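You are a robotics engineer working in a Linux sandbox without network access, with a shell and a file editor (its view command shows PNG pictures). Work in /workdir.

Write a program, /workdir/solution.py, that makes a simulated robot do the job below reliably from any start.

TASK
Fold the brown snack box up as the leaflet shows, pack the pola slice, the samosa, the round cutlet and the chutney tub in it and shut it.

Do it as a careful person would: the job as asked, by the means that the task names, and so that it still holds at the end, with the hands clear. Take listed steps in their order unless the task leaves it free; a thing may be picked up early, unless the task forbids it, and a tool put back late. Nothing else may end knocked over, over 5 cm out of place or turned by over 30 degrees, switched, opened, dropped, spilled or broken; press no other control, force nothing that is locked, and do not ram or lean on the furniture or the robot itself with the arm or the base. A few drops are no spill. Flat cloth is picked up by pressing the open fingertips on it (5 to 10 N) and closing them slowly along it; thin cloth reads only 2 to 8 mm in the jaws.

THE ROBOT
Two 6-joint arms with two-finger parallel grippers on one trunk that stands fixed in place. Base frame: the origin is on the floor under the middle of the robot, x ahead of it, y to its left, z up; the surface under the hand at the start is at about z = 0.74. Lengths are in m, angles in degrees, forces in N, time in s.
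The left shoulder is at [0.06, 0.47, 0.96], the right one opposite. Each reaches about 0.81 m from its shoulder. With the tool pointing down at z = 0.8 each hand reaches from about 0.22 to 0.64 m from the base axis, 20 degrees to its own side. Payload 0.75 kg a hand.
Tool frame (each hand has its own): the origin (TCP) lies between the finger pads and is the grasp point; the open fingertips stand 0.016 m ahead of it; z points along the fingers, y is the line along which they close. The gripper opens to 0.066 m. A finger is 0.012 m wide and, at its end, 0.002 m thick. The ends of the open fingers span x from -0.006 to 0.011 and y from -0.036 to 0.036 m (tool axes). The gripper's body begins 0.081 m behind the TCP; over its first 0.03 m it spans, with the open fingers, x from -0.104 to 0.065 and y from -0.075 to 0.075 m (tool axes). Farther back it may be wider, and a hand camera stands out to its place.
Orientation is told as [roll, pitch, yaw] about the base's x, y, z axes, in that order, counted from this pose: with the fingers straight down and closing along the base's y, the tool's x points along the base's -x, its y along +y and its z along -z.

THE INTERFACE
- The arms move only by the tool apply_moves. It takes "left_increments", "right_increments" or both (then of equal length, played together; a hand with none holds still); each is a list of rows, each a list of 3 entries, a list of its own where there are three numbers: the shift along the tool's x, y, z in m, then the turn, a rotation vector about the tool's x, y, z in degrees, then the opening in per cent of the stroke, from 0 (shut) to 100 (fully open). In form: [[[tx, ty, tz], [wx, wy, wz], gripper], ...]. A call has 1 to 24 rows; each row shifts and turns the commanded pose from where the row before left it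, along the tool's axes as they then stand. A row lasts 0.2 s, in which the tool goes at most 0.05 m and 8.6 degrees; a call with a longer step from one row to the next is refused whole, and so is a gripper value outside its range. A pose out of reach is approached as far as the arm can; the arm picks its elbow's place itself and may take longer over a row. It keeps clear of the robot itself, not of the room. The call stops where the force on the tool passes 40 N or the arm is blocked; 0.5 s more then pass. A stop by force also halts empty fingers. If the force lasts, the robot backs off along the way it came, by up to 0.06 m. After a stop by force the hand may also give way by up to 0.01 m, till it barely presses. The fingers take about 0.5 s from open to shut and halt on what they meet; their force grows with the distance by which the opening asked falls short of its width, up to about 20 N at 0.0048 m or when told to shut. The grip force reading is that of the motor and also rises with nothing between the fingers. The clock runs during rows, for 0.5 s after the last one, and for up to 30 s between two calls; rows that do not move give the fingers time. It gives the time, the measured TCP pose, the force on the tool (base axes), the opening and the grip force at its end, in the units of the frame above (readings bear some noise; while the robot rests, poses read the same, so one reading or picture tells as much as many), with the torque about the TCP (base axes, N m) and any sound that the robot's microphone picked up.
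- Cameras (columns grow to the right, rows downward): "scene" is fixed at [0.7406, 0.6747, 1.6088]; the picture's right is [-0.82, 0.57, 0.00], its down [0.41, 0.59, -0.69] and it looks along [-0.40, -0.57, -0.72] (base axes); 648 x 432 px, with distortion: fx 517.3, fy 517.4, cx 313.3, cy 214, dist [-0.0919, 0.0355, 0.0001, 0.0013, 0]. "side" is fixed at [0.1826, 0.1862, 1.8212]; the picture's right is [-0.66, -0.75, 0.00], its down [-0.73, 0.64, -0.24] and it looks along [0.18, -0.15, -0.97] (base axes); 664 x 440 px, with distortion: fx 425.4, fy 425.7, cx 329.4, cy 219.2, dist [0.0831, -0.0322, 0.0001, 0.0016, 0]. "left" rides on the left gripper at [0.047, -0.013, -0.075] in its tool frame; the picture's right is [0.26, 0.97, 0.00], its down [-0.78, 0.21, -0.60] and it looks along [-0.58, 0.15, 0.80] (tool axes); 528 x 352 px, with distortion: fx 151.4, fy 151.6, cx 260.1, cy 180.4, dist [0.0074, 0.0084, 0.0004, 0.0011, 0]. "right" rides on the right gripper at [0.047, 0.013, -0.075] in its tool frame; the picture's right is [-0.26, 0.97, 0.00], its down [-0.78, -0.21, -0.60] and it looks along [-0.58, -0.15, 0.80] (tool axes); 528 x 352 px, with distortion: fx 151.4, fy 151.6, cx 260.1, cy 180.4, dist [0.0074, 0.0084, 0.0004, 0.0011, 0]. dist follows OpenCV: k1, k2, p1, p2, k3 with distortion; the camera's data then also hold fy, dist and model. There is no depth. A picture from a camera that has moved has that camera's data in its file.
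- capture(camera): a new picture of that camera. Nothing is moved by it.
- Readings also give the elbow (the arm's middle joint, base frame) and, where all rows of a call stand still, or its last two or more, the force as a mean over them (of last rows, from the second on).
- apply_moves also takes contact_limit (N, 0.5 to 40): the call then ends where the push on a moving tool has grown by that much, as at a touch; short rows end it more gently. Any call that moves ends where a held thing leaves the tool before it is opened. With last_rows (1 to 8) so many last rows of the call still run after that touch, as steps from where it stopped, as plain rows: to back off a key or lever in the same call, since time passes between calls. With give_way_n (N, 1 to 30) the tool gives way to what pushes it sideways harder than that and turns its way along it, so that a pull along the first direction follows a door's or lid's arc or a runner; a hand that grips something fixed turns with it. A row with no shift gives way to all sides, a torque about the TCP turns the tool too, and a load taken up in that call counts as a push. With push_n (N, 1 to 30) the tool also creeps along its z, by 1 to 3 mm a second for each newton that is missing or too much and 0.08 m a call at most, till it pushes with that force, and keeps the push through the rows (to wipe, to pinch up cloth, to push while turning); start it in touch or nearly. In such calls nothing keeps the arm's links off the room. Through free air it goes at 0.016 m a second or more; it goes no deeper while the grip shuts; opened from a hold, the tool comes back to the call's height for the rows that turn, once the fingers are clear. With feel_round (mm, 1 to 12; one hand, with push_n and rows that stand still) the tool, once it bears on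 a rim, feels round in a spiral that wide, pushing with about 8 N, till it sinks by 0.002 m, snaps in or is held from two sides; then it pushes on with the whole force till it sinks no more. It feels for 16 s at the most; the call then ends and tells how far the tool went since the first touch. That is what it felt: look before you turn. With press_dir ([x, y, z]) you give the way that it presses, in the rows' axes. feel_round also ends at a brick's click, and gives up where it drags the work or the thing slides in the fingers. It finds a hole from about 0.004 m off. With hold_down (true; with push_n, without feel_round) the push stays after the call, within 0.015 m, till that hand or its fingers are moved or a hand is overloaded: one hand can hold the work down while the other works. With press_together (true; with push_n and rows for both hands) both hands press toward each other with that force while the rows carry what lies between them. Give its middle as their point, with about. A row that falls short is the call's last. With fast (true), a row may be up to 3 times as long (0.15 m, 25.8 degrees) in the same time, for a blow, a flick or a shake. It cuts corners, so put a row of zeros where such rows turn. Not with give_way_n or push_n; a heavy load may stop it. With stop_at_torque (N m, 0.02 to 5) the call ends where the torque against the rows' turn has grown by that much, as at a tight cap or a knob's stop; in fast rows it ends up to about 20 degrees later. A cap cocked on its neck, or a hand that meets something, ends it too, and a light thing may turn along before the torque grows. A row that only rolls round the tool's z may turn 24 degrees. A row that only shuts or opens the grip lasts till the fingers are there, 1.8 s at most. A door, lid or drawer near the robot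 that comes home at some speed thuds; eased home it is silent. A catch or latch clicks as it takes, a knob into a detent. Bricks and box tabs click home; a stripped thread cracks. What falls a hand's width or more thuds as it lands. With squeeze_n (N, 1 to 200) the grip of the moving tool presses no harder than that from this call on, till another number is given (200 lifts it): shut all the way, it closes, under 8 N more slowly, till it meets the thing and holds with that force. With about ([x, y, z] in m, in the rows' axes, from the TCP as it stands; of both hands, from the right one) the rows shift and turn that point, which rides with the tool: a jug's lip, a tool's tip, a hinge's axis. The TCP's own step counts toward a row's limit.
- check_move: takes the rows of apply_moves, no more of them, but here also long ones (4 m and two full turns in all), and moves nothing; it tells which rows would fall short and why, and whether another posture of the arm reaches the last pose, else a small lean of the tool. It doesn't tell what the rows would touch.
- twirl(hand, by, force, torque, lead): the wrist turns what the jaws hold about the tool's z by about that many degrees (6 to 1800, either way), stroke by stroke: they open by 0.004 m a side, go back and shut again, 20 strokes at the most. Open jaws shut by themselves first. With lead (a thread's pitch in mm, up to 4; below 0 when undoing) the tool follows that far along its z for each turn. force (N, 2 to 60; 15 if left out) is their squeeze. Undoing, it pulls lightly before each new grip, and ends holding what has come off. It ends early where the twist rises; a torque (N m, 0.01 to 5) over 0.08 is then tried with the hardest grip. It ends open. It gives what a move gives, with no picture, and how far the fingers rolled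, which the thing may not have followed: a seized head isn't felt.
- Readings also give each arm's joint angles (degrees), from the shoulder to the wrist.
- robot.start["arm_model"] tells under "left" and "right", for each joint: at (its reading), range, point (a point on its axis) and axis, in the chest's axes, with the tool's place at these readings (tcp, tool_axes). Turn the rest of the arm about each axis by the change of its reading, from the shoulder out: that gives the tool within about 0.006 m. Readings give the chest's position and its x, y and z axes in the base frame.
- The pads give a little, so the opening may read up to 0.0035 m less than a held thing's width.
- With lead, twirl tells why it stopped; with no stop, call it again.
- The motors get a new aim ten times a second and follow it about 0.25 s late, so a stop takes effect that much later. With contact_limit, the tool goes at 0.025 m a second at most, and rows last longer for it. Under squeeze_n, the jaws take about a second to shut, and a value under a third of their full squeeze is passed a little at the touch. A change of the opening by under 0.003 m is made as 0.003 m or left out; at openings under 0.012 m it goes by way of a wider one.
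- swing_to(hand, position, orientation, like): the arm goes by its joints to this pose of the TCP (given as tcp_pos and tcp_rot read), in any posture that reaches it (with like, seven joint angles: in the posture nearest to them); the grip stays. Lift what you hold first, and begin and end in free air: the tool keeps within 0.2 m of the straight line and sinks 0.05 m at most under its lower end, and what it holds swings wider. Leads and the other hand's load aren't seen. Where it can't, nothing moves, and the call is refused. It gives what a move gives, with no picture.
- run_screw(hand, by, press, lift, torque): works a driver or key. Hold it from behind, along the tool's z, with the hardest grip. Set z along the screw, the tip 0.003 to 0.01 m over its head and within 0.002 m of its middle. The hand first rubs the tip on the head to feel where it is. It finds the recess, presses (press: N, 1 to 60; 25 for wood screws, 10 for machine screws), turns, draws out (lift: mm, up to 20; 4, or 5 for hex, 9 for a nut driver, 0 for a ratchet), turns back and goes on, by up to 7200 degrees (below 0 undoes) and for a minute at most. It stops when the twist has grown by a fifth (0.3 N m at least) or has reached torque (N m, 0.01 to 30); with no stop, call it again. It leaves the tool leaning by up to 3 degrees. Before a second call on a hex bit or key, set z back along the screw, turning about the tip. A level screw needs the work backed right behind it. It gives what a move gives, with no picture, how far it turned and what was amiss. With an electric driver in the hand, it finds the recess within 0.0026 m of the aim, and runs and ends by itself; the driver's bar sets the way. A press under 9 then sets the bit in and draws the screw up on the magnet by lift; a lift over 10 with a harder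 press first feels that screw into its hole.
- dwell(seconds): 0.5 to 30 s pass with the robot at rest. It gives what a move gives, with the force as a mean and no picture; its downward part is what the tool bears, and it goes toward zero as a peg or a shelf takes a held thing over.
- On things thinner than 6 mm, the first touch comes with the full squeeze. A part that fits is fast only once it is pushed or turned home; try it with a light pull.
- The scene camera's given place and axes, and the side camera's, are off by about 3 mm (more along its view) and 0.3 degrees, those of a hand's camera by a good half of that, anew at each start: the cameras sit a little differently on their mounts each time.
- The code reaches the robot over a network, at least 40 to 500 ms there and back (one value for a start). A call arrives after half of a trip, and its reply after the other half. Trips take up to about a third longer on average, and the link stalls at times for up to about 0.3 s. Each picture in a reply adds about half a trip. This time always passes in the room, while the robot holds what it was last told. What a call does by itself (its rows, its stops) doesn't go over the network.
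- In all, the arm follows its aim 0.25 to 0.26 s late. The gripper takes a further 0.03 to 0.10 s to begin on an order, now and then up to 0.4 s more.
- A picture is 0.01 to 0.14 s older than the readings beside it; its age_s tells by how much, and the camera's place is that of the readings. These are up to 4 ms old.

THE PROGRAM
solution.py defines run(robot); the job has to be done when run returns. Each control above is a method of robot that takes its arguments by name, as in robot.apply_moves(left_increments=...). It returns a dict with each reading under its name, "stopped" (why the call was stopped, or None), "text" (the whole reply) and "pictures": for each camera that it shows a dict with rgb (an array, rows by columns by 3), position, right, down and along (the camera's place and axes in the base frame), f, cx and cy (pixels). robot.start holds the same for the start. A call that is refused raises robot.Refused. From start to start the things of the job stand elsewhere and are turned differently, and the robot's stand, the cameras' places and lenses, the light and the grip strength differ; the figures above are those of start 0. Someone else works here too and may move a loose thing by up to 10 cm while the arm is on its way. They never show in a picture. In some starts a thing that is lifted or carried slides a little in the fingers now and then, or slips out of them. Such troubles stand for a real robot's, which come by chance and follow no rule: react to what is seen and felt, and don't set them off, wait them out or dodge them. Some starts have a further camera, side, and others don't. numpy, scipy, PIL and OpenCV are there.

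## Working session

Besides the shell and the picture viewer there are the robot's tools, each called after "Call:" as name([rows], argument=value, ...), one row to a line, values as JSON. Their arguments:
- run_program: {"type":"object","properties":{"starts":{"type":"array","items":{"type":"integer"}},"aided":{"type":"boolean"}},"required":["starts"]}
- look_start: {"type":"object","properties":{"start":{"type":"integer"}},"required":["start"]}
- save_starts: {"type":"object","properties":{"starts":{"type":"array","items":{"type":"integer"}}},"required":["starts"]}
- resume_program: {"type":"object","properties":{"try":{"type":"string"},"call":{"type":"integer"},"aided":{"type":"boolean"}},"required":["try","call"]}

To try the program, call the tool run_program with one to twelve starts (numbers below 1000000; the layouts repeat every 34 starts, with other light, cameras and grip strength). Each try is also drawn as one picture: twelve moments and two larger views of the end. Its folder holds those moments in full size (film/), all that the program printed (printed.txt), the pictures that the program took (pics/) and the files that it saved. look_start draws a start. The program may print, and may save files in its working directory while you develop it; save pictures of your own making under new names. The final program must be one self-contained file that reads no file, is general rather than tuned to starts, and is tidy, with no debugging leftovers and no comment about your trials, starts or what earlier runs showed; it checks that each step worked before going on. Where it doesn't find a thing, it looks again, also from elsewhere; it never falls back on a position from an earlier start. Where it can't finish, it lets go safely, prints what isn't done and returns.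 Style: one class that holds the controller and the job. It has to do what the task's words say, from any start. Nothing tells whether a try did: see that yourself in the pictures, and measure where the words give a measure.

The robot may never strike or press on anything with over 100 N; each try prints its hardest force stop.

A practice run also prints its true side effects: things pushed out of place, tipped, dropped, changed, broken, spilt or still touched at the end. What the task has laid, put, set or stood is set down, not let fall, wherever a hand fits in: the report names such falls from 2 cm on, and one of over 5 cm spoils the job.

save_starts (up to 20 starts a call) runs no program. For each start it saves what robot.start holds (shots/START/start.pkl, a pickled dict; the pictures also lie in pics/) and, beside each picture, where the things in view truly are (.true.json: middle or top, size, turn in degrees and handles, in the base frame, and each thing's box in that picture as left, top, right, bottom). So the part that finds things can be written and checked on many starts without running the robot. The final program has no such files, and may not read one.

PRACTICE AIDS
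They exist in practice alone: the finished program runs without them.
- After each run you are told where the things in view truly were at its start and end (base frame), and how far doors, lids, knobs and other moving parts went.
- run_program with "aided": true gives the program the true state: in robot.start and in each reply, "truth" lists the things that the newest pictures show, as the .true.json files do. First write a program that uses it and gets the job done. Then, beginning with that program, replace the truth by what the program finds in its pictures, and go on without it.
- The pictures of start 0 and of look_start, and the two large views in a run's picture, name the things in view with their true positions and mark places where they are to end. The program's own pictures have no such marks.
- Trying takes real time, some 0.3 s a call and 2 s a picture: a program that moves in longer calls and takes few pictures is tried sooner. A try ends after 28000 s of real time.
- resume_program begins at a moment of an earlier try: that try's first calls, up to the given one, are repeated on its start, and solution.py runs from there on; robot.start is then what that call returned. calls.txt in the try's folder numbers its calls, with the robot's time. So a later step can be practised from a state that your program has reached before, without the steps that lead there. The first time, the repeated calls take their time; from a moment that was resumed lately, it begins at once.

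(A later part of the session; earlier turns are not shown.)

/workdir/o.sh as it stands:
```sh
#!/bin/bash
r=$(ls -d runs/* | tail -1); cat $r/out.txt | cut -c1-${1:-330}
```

Call:
resume_program(try="runs/079_start17", call=280, aided=true)

```text
start 17: the program ran to its end; ended at 609 s after 47 calls; force stops 0; side effects: none; picture: runs/080_start17/film.png
truly, at the start (base frame, m): brown snack box middle [0.393, 0.122, 0.741], turned 32.0 degrees; pola slice middle [0.539, -0.193, 0.761], turned -101.0 degrees; brown snack box inside top [0.392, 0.124, 0.743], turned 32.0 degrees; samosa middle [0.458, -0.177, 0.759], turned -101.0 degrees; round cutlet middle [0.375, -0.16, 0.759], turned 79.0 degrees; chutney tub middle [0.294, -0.144, 0.761], turned -101.0 degrees; small white board middle [0.416, -0.169, 0.745], turned -101.0 degrees; brown snack box left front ear middle [0.358, -0.05, 0.741], turned to -0.0 degrees (shut 90.0, open 0.0); brown snack box left side middle [0.291, 0.058, 0.741], turned to 0.0 degrees (shut 90.0, open 0.0); brown snack box back wall middle [0.327, 0.229, 0.741], turned to -0.0 degrees (shut 90.0, open 0.0); brown snack box left back ear middle [0.225, 0.165, 0.741], turned to 0.0 degrees (shut 90.0, open 0.0); brown snack box inner wall middle [0.488, -0.031, 0.741], turned to 0.0 degrees (shut 90.0, open 0.0); brown snack box wall top middle [0.474, -0.008, 0.741], turned to -0.0 degrees (shut 90.0, open 0.0); brown snack box front wall middle [0.46, 0.015, 0.741], turned to -0.0 degrees (shut 90.0, open 0.0); brown snack box right side middle [0.496, 0.186, 0.741], turned to 0.0 degrees (shut 90.0, open 0.0); brown snack box right back ear middle [0.429, 0.292, 0.741], turned to 0.0 degrees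 (shut 90.0, open 0.0)
truly, at the end (base frame, m): brown snack box middle [0.374, 0.106, 0.741], turned 0.0 degrees; pola slice middle [0.539, -0.193, 0.761], turned -101.0 degrees; brown snack box inside top [0.374, 0.108, 0.743], turned 0.0 degrees; samosa middle [0.458, -0.177, 0.759], turned -101.0 degrees; round cutlet middle [0.375, -0.16, 0.759], turned 79.0 degrees; chutney tub middle [0.294, -0.144, 0.761], turned -101.0 degrees; brown snack box inner wall middle [0.375, -0.018, 0.805], turned to 65.5 degrees (shut 90.0, open 0.0); brown snack box wall top middle [0.375, -0.027, 0.782], turned to 1.0 degrees (shut 90.0, open 0.0); brown snack box front wall middle [0.375, -0.01, 0.761], turned to 51.8 degrees (shut 90.0, open 0.0); brown snack box left back ear middle [0.3, 0.204, 0.769], turned to 90.5 degrees (shut 90.0, open 0.0); brown snack box back wall middle [0.373, 0.232, 0.742], turned to 0.1 degrees (shut 90.0, open 0.0); brown snack box right back ear middle [0.447, 0.205, 0.77], turned to 90.4 degrees (shut 90.0, open 0.0); brown snack box right front ear middle [0.446, 0.008, 0.77], turned to 88.0 degrees (shut 90.0, open 0.0); brown snack box left front ear middle [0.304, 0.007, 0.769], turned to 87.9 degrees (shut 90.0, open 0.0); brown snack box left side middle [0.274, 0.106, 0.765], turned to 82.1 degrees (shut 90.0, open 0.0); brown snack box right side middle [0.474, 0.107, 0.765], turned to 80.7 degrees (shut 90.0, open 0.0)
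truly, parts that move: brown snack box left front ear turns from 90 (shut) to 0 (open) degrees: -0 at the start, -14.4 to 153.9 on the way, 87.9 at the end; brown snack box left side turns from 90 (shut) to 0 (open) degrees: 0 at the start, 0 to 143 on the way, 82.1 at the end; brown snack box back wall turns from 90 (shut) to 0 (open) degrees: -0 at the start, -0.3 to 0.3 on the way, 0.1 at the end; brown snack box left back ear turns from 90 (shut) to 0 (open) degrees: 0 at the start, -14.7 to 158.6 on the way, 90.5 at the end; brown snack box inner wall turns from 90 (shut) to 0 (open) degrees: 0 at the start, -0.3 to 122.8 on the way, 65.5 at the end; brown snack box wall top turns from 90 (shut) to 0 (open) degrees: -0 at the start, -0.7 to 9.9 on the way, 1 at the end; brown snack box front wall turns from 90 (shut) to 0 (open) degrees: -0 at the start, -0.2 to 93.1 on the way, 51.8 at the end; brown snack box right side turns from 90 (shut) to 0 (open) degrees: 0 at the start, 0 to 139.3 on the way, 80.7 at the end
```

```bash
cd /workdir; ./o.sh 140 | head -60
```

```text
== locking the front wall
280 place front 370,110 0.011 now 0.231 l 6,-180,83 e -1,1,-2 F 0,0,-3 o 65.9 
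282 FIT 84 0.73 d -2,1 -0.3 
283 grip near side 0 (-1, 0) l -99,0,36 e -2,3,-3 F 0,-1,3 o 2.1 ns=89 T=408,264,-5
286 FIT 66 0.67 d -2,2 0.1 
289 FIT 92 0.63 d -2,0 0.3 
291 hold l 0,49,16 e 0,2,-1 F 0,0,23 o 40.3 ns=82 T=373,105,0
295 FIT 150 0.69 d 0,0 -0.1 
296 grip (1, 30) r -6,-174,37 e 0,-1,-1 F -2,-4,5 o 1.8 
297 lift 0.33 r -7,-153,64 e -1,-2,-1 F -2,-8,-1 o 2.0 front=25 top=2 inner=62
298 lift 0.67 r -8,-120,80 e -1,-1,1 F -4,-12,0 o 2.0 front=51 inner=60
299 lift 1.00 r -8,-98,90 e -2,-1,2 F -4,-13,2 o 2.0 front=76 top=0 inner=40
301 off r -31,-130,115 e 0,-2,-1 F -1,-1,-3 o 65.9 front=38 inner=63
302 FIT 169 0.77 d -1,1 0.0 front=37/38
306 FIT 87 0.73 d -3,0 0.8 
310 roll 66 r 7,-85,53 e 4,-3,2 F -4,-11,3 o 65.9 front=74
311 roll 66 r 4,-74,54 e 1,-1,-7 F 7,4,-4 o 65.9 front=90 nfe=90 ffe=90
312 roll 66 r 3,-91,71 e 0,-1,-8 F 4,0,-5 o 65.9 
313 roll 42 r 6,-97,67 e 3,1,-3 F 3,-3,2 o 42.3 front=93 ns=81 fs=80 nfe=115 ffe=110 T=373,106,0
314 roll 40 r 4,-94,66 e 1,0,-2 F -3,-8,1 o 39.8 front=92 top=2 inner=74 nfe=101 ffe=99
315 roll 38 r 4,-90,64 e 1,1,-2 F -2,-7,2 o 39.6 top=4 inner=85
316 roll 36 r 4,-87,64 e 1,1,1 F -4,-10,7 o 36.8 top=6 inner=90 nfe=102 ffe=100
317 roll 34 r 4,-84,66 e 1,1,7 F -6,-13,12 o 35.1 top=7 inner=91
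318 roll 32 r 4,-84,66 e 1,3,14 F -3,-10,19 o 34.9 inner=92 fs=81
319 roll 28 r 4,-85,65 e 1,4,20 F -1,-4,17 o 32.8 top=5 inner=95
320 roll 22 r 4,-86,65 e 1,5,25 F -3,-7,19 o 29.1 inner=98 ns=82 nfe=101 ffe=99
321 roll 16 r 4,-89,65 e 1,6,29 F -3,-8,19 o 25.1 top=2 inner=102 fs=82
322 roll 9 r 4,-91,65 e 1,7,31 F -3,-9,20 o 21.1 inner=105 ns=83 nfe=99 ffe=97 T=374,106,0
323 shut r 4,-91,65 e 2,7,31 F -5,-9,20 o 20.7 top=5 fs=83 nfe=98
325 off r 4,-100,107 e 1,-2,-2 F 0,-1,-2 o 65.8 front=52 top=1 inner=66 ns=82 fs=81 nfe=88 ffe=88
326 BADFIT 82 0.79 d -2,-1 0.4 front=45/52! top=45/1! inner=55/66!
327 TROUBLE the front wall is not locked l -1,95,93 e 0,0,-1 F 3,-2,-1 o 40.0 
    close_front < attempt
GAVE UP
```

```bash
cd /workdir; grep -E "anchor|curl| off " runs/079_start17/out.txt | sed -n 3,30p | cut -c1-120; grep -E "anchor|curl| off |pinch|rock" runs/078_start8/out.txt | tail -22 | cut -c1-120
```

```text
 62 anchor 20 (1, 0) 33 25 l 111,-4,17 e 1,-1,-1 F 1,-2,17 o 65.9 
 64 curl 56,14,53 31 l 99,-2,24 e 1,1,-1 F 2,-6,13 o 51.0 fs=55 T=382,116,34
 65 curl 86,33,43 25 l 88,-1,27 e 2,2,-1 F 4,-7,27 o 39.5 fs=85
 66 curl 110,33,25 20 l 83,-1,22 e 4,2,-1 F 3,-7,22 o 21.6 fs=106
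 67 curl 134,33,15 18 l 80,0,20 e 5,3,-1 F 4,-3,19 o 13.4 fs=116
 70 off l 102,-1,83 e 0,2,-2 F 0,0,-3 o 65.7 fs=65 T=377,113,33
 87 anchor 42 (1, 10) 33 26 l 86,-2,21 e 0,-1,-2 F -1,2,16 o 65.9 fs=65 T=404,257,0
 89 curl 86,18,56 30 l 75,-2,25 e -1,-1,-2 F 6,-3,14 o 52.9 fs=89
 90 curl 110,33,44 31 l 63,-2,27 e -1,-2,-2 F 8,-2,16 o 41.3 fs=113
 91 curl 134,33,31 23 l 58,-2,23 e -1,-2,-2 F 5,-3,26 o 28.1 fs=136 ffe=-2 fbe=-2 T=403,257,0
 92 curl 158,33,19 21 l 57,-1,21 e 3,-1,0 F 6,-3,18 o 19.3 fs=138 ffe=-8 fbe=-8 T=396,259,-1
 95 off l 80,-3,84 e 0,-2,0 F 0,-1,-3 o 65.9 fs=80 ffe=0 fbe=0 T=391,259,-1
115 off l -117,-4,85 e 1,-1,1 F 0,1,-3 o 65.7 
127 off l -118,-4,84 e 0,-1,0 F 0,0,-2 o 65.9 T=443,260,-2
143 off l -118,-3,85 e 0,0,0 F 0,1,-2 o 65.9 T=445,259,-2
155 off l -120,-4,84 e 0,-1,0 F 0,0,-3 o 65.9 ns=27 T=442,258,-2
171 off l -118,-3,84 e 2,0,0 F -1,0,-3 o 65.9 ns=64 T=445,256,-2
183 anchor 40 (-1, 0) 33 27 l -88,-4,21 e 0,-1,-1 F -2,2,15 o 65.7 
185 curl 89,20,53 24 l -77,-4,26 e -1,-1,-1 F -3,2,24 o 51.7 ns=88 T=444,256,-2
186 curl 112,33,41 19 l -66,-4,27 e -1,-1,-1 F -3,2,22 o 37.9 ns=114
187 curl 135,33,29 16 l -63,-4,24 e -3,-1,-1 F -5,1,20 o 27.2 ns=131
188 curl 158,33,18 12 l -64,-4,23 e -9,-1,2 F -9,3,21 o 18.6 ns=139 nfe=-5 nbe=-5
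191 off l -82,-4,86 e 0,-1,1 F 0,1,-2 o 65.9 ns=82 fs=80 nfe=-1 nbe=-1 T=452,256,-1
250 off l 4,-177,85 e 1,1,1 F 0,0,-3 o 65.9 top=-1 inner=15 T=414,261,-3
263 off l 2,-180,83 e -1,-1,-1 F 0,0,-2 o 65.9 top=0 inner=26 T=414,263,-4
277 off l 2,-178,82 e -1,1,-2 F 0,1,-3 o 65.9 top=1 inner=65 T=412,264,-4
212 off l -100,-2,84 e 1,1,-1 F 0,-1,-2 o 65.5 ns=66 T=420,260,1
223 anchor 41 (-1, 0) 33 19 l -87,-3,23 e 0,0,0 F 1,3,23 o 65.5 
225 curl 90,20,53 19 l -74,-3,27 e 1,0,0 F -2,4,20 o 49.3 ns=93 T=419,260,0
226 curl 113,33,42 15 l -65,-3,27 e 0,0,0 F -4,2,21 o 38.3 ns=114
227 curl 135,33,30 12 l -62,-3,25 e -3,0,0 F -6,4,20 o 28.1 ns=132
228 curl 158,33,19 7 l -63,-3,24 e -8,0,2 F -11,6,22 o 18.8 ns=140 nfe=-6 nbe=-6
231 off l -80,-4,85 e 1,-1,1 F 0,1,-3 o 66.1 ns=83 nfe=-2 nbe=-2 T=427,259,1
291 pinch l 4,-180,18 e 1,-1,0 F -1,3,28 o 48.1 
292 rock l 2,-158,28 e -1,4,-4 F 4,-2,20 o 35.4 T=404,248,-7
294 off l 3,-181,84 e 0,-1,-1 F 1,0,-2 o 66.1 T=403,250,-7
302 pinch l 1,-180,18 e -2,-1,0 F 0,-1,31 o 47.6 T=403,248,-7
303 rock l 0,-158,27 e -3,4,-4 F 3,-3,18 o 33.9 inner=3 T=402,249,-7
305 off l 1,-181,84 e -2,-1,0 F 2,-1,-3 o 66.1 T=402,251,-7
318 pinch l 5,-179,18 e 2,0,0 F 0,2,29 o 49.3 T=401,249,-7
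319 rock l 2,-161,31 e -1,2,-1 F 5,-4,21 o 42.3 top=6 inner=42 T=402,252,-8
321 off l 5,-179,84 e 2,1,0 F 2,0,-3 o 66.1 top=-1 inner=17 T=402,254,-8
331 pinch l 4,-179,18 e 1,-1,0 F -2,4,22 o 44.4 T=402,252,-8
332 rock l 2,-160,30 e -1,1,-1 F 2,0,15 o 39.7 top=6 inner=57 T=402,254,-9
334 off l 1,-182,82 e -2,-3,-2 F 0,1,-2 o 65.5 top=0 inner=26 T=402,255,-9
345 pinch l 6,-167,18 e 3,10,1 F -5,10,23 o 9.3 top=11 inner=66 T=402,244,-9
346 rock l 1,-150,18 e -2,-2,-1 F 2,-1,10 o 2.3 top=29 inner=102 T=402,247,-10
348 off l 3,-183,81 e 0,-3,-3 F 0,0,-3 o 66.1 top=10 inner=52 T=402,251,-10
```

```bash
cd /workdir; ls; wc -l src/*.py lab.py; cat src/a_geom.py
```

```text
D.pkl
__pycache__
dev.py
ed.py
ex.py
exp1.py
geo.py
lab.py
lab_old.py
lp.sh
mont.py
o.sh
ob.sh
off.py
oo.sh
pics
runs
shots
solution.py
src
src_old
start0
t1.py
t10.py
t11.py
t12.py
t13.py
t14.py
t15.py
t16.py
t2.py
t3.py
t4.py
t5.py
t6.py
t7.py
t8.py
t9.py
tab.py
v
vis.py
   236 src/a_geom.py
   376 src/b_vision.py
   113 src/c_arm.py
   431 src/d_control.py
   255 src/e_fold.py
   134 src/f_lid.py
   157 src/g_pack.py
    98 src/h_job.py
    84 lab.py
  1884 total
import functools
from types import SimpleNamespace

import cv2
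import numpy as np
from scipy.spatial import ConvexHull
from scipy.spatial.transform import Rotation

X, Y, Z = np.eye(3)
TABLE = 0.74            # height of the table top
CARD = 0.003            # thickness of the card
STROKE = 0.066          # widest opening of a gripper
DOWN = np.diag([-1.0, 1.0, -1.0])


# ---------------------------------------------------------------- geometry

def unit(v):
    v = np.asarray(v, float)
    return v / np.maximum(np.linalg.norm(v, axis=-1, keepdims=True), 1e-12)


def spin(vector):
    """Rotation matrix of a rotation vector in radians."""
    return Rotation.from_rotvec(vector).as_matrix()


def turn(axis, degrees):
    return spin(unit(axis) * np.radians(degrees))


def rotvec(matrix):
    return Rotation.from_matrix(matrix).as_rotvec()


def from_rpy(angles):
    return Rotation.from_euler('xyz', angles, degrees=True).as_matrix() @ DOWN


def _panels():
    """The blank's panels: parent, a point of the crease, the way out from it, outline (flat, mm)."""
    def mirrored(half):
        return half + [(-x, y) for x, y in reversed(half)]

    table = {
        'base': (None, (0, 0), (0, 1), mirrored([(96.5, -101.5), (96.5, 101.5)])),
        'front': ('base', (0, -101.5), (0, -1), mirrored([(96.5, -149.5), (96.5, -101.5)])),
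        'top': ('front', (0, -149.5), (0, -1), mirrored([(93.5, -156), (93.5, -149.5)])),
        'inner': ('top', (0, -156), (0, -1), mirrored([(90.5, -202.5), (93.5, -156)])),
        'back': ('base', (0, 101.5), (0, 1), mirrored([(96.5, 101.5), (96.5, 149.5)])),
        'lid': ('back', (0, 149.5), (0, 1), mirrored([(92, 149.5), (92, 343.5)])),
        'tuck': ('lid', (0, 343.5), (0, 1), mirrored([(85.5, 343.5), (75.5, 383.5)])),
    }
    for s, tag in ((-1, 'near'), (1, 'far')):
        for name, parent, crease, out, outline in (
                ('side', 'base', (96.5, 0), (1, 0), [(96.5, -98.5), (144, -98.5), (144, 98.5), (96.5, 98.5)]),
                ('front ear', tag + ' side', (120, -98.5), (0, -1),
                 [(99.5, -157.5), (133, -157.5), (142, -137), (142, -98.5), (99.5, -98.5)]),
                ('back ear', tag + ' side', (120, 98.5), (0, 1),
                 [(99.5, 98.5), (142, 98.5), (142, 135), (132, 154.5), (99.5, 154.5)]),
                ('wing', 'lid', (92, 250), (1, 0),
                 [(92, 156.5), (101, 159.5), (110, 167), (121, 181), (131.5, 200), (131.5, 320.5), (92, 336.5)])):
            points = [(s * x, y) for x, y in outline][::s]
            table[f'{tag} {name}'] = (parent, (s * crease[0], crease[1]), (s * out[0], out[1]), points)

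    def lift(points):
        points = np.array(points, float)
        return np.concatenate([points, np.zeros(points.shape[:-1] + (1,))], -1)

    return {name: dict(parent=parent, crease=lift(crease) / 1000, out=lift(out), axis=np.cross(lift(out), Z),
                       outline=lift(outline) / 1000)
            for name, (parent, crease, out, outline) in table.items()}


PANELS = _panels()
NAMES = list(PANELS)
CREASES = NAMES[1:]
BOX_SIZE = 6 + len(CREASES)


def _chain(name):
    return [] if name == 'base' else _chain(PANELS[name]['parent']) + [name]


MOVED_BY = np.array([[crease in _chain(name) for crease in CREASES] for name in NAMES])


def panel_frames(box):
    """Rotation and shift that take each panel from the flat blank to its place in the base frame."""
    frames = {'base': (box['R'], box['p'])}
    for name in CREASES:
        panel = PANELS[name]
        R, t = frames[panel['parent']]
        fold = turn(panel['axis'], box[name])
        frames[name] = (R @ fold, t + R @ (panel['crease'] - fold @ panel['crease']))
    return frames


def flat_box(x, y, yaw):
    return dict({name: 0.0 for name in CREASES}, p=np.array([x, y, TABLE + CARD / 2]), R=turn(Z, yaw))


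def moved_box(box, change):
    moved = dict(box, p=box['p'] + change[:3], R=spin(change[3:6]) @ box['R'])
    moved.update({name: box[name] + np.degrees(angle) for name, angle in zip(CREASES, change[6:])})
    return moved


def yaw_of(R):
    return np.degrees(np.arctan2(R[1, 0], R[0, 0]))


def _rim_samples(step=0.006):
    """Points along all panel edges and slots: panel, place, outward normal, panel joined there (or -1)."""
    rows = []

    def along(index, a, b, joined):
        length = np.linalg.norm(b - a)
        count = max(1, int(length / step))
        for t in (np.arange(count) + 0.5) / count:
            point = a + t * (b - a)
            normal = np.cross(unit(b - a), Z)
            rows.append((index, point, normal, joined(point + 0.001 * normal)))

    def neighbour(point):
        for index, name in enumerate(NAMES):
            if cv2.pointPolygonTest(PANELS[name]['outline'][:, :2].astype('f') * 1000,
                                    tuple(point[:2] * 1000), False) > 0:
                return index
        return -1

    for index, name in enumerate(NAMES):
        outline = PANELS[name]['outline']
        for a, b in zip(outline, np.roll(outline, -1, 0)):
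            along(index, a, b, neighbour)
    for s in (-1, 1):
        slot = np.array([[-18, -2.2, 0], [-18, 2.2, 0], [18, 2.2, 0], [18, -2.2, 0]]) / 1000 + [s * 0.053, -0.095, 0]
        for a, b in zip(slot, np.roll(slot, -1, 0)):
            along(0, a, b, lambda point: -2)
    index, point, normal, joined = (np.array(column) for column in zip(*rows))
    tab = (index == NAMES.index('inner')) & (normal[:, 1] < -0.9) & (abs(abs(point[:, 0]) - 0.0525) < 0.017)
    point[tab, 1] -= 0.003
    return index, point, normal, joined


RIM_PANEL, RIM_POINT, RIM_NORMAL, RIM_JOINED = _rim_samples()


def card_points(box):
    """Points along the edges of all panels and half way in from them, in the base frame."""
    points = []
    for name, (R, t) in panel_frames(box).items():
        rim = RIM_POINT[RIM_PANEL == NAMES.index(name)]
        points.append(np.r_[rim, (rim[::2] + rim.mean(0)) / 2] @ R.T + t)
    return np.concatenate(points)


FINGER = np.array([(x, y, z) for xs, ys, z in (((-2, 8), (0, 2), 16), ((-15, 25), (5, 26), -40),
                                               ((-17, 31), (6, 29), -55), ((-10, 24), (7, 29), -66))
                   for x in xs for y in ys]) / 1000


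def finger_points(side, opening):
    """Corners of one finger in the tool frame."""
    return (FINGER + [0, opening / 2, 0]) * [1, side, 1]


HAND = np.array([(x, y, z) for z in (-0.081, -0.111)
                 for x, y in ((-0.104, -0.03), (-0.104, 0.03), (0.065, -0.04), (0.065, 0.04),
                              (-0.02, -0.075), (-0.02, 0.075), (0.03, -0.075), (0.03, 0.075))])
FINGER_FACES = ConvexHull(FINGER).equations
HAND_FACES = ConvexHull(np.r_[HAND, HAND * [0.7, 1, 1] - 0.06 * Z]).equations


def hand_gap(pose, opening, points):
    """About how far the nearest of these points is from the fingers and the gripper's body."""
    local = (points - pose['p']) @ pose['R']
    folded = np.c_[local[:, 0], abs(local[:, 1]) - opening / 2, local[:, 2]]
    return min((where @ faces[:, :3].T + faces[:, 3]).max(1).min()
               for where, faces in ((folded, FINGER_FACES), (local, HAND_FACES)))


def crease_frame(box, name, along=0.0):
    """A point on a crease, the ways out from it, along it and up from its parent, and its flap's length and angle."""
    panel = PANELS[name]
    R, t = panel_frames(box)[panel['parent']]
    return SimpleNamespace(hinge=t + R @ (panel['crease'] + along * panel['axis']), out=R @ panel['out'],
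                           axis=R @ panel['axis'], up=R[:, 2], angle=box[name],
                           length=((panel['outline'] - panel['crease']) @ panel['out']).max())


def in_plane(crease, out, up, angle=0.0):
    """A point across a crease, turned about it with the flap."""
    return crease.hinge + turn(crease.axis, angle) @ (out * crease.out + up * crease.up)


def jaws_across(crease, tilt, flip, lean):
    """Tool axes with the jaws closing across a crease, tilted inward about it and leaning along it."""
    across = turn(crease.axis, tilt) @ crease.out
    along = turn(across, lean) @ turn(crease.axis, tilt) @ -crease.up
    return np.array([np.cross(flip * across, along), flip * across, along]).T


def curl_plan(length, angle, most, goal):
    """How far inside a crease one fingertip stands, and the flap's angle, tool's tilt and opening that curl it."""
    def edge(fold):
        return (length - 0.5j * CARD) * np.exp(1j * np.radians(fold))

    inset = min(STROKE - 0.005 - edge(angle).real, 0.045)
    foot = -inset + 0.5j * CARD
    overlap, way = (edge(angle) - foot).imag + 0.002, []
    for fold in np.linspace(angle, goal, 2 + int((goal - angle) / 6)):
        span = edge(fold) - foot
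        tilt = np.degrees(np.angle(span) - np.arcsin(min(overlap / abs(span), 1)))
        tilt = min(most, max(tilt, np.interp(fold, [min(angle, 55), 110], [-2, most])))
        jaw = np.exp(1j * np.radians(tilt))
        width = (span / jaw).real - 0.09 * (span / jaw).imag
        if fold - tilt > 85:
            face = np.exp(1j * np.radians(fold - 90))
            width = (CARD / 2 - (foot / face).real) / (jaw / face).real
            if way and ((span / jaw).real < 0.005 or abs(foot + width * jaw) < 0.012):
                break
        way.append((fold, tilt, width))
    return inset, np.array(way)


def tip_at(point, R, y=0.0):
    """The pose that puts the lowest part of the fingers' ends, at y in the tool frame, on a point."""
    return dict(p=point - R @ [0.003 + 0.005 * np.clip(-8 * R[2, 0], -1, 1), y, 0.016], R=R)


def pressing(pose, point, force):
    """The pose with the load that it takes to exert a force at a point."""
    return dict(pose, load=np.r_[force, np.cross(point - pose['p'], force)])
```

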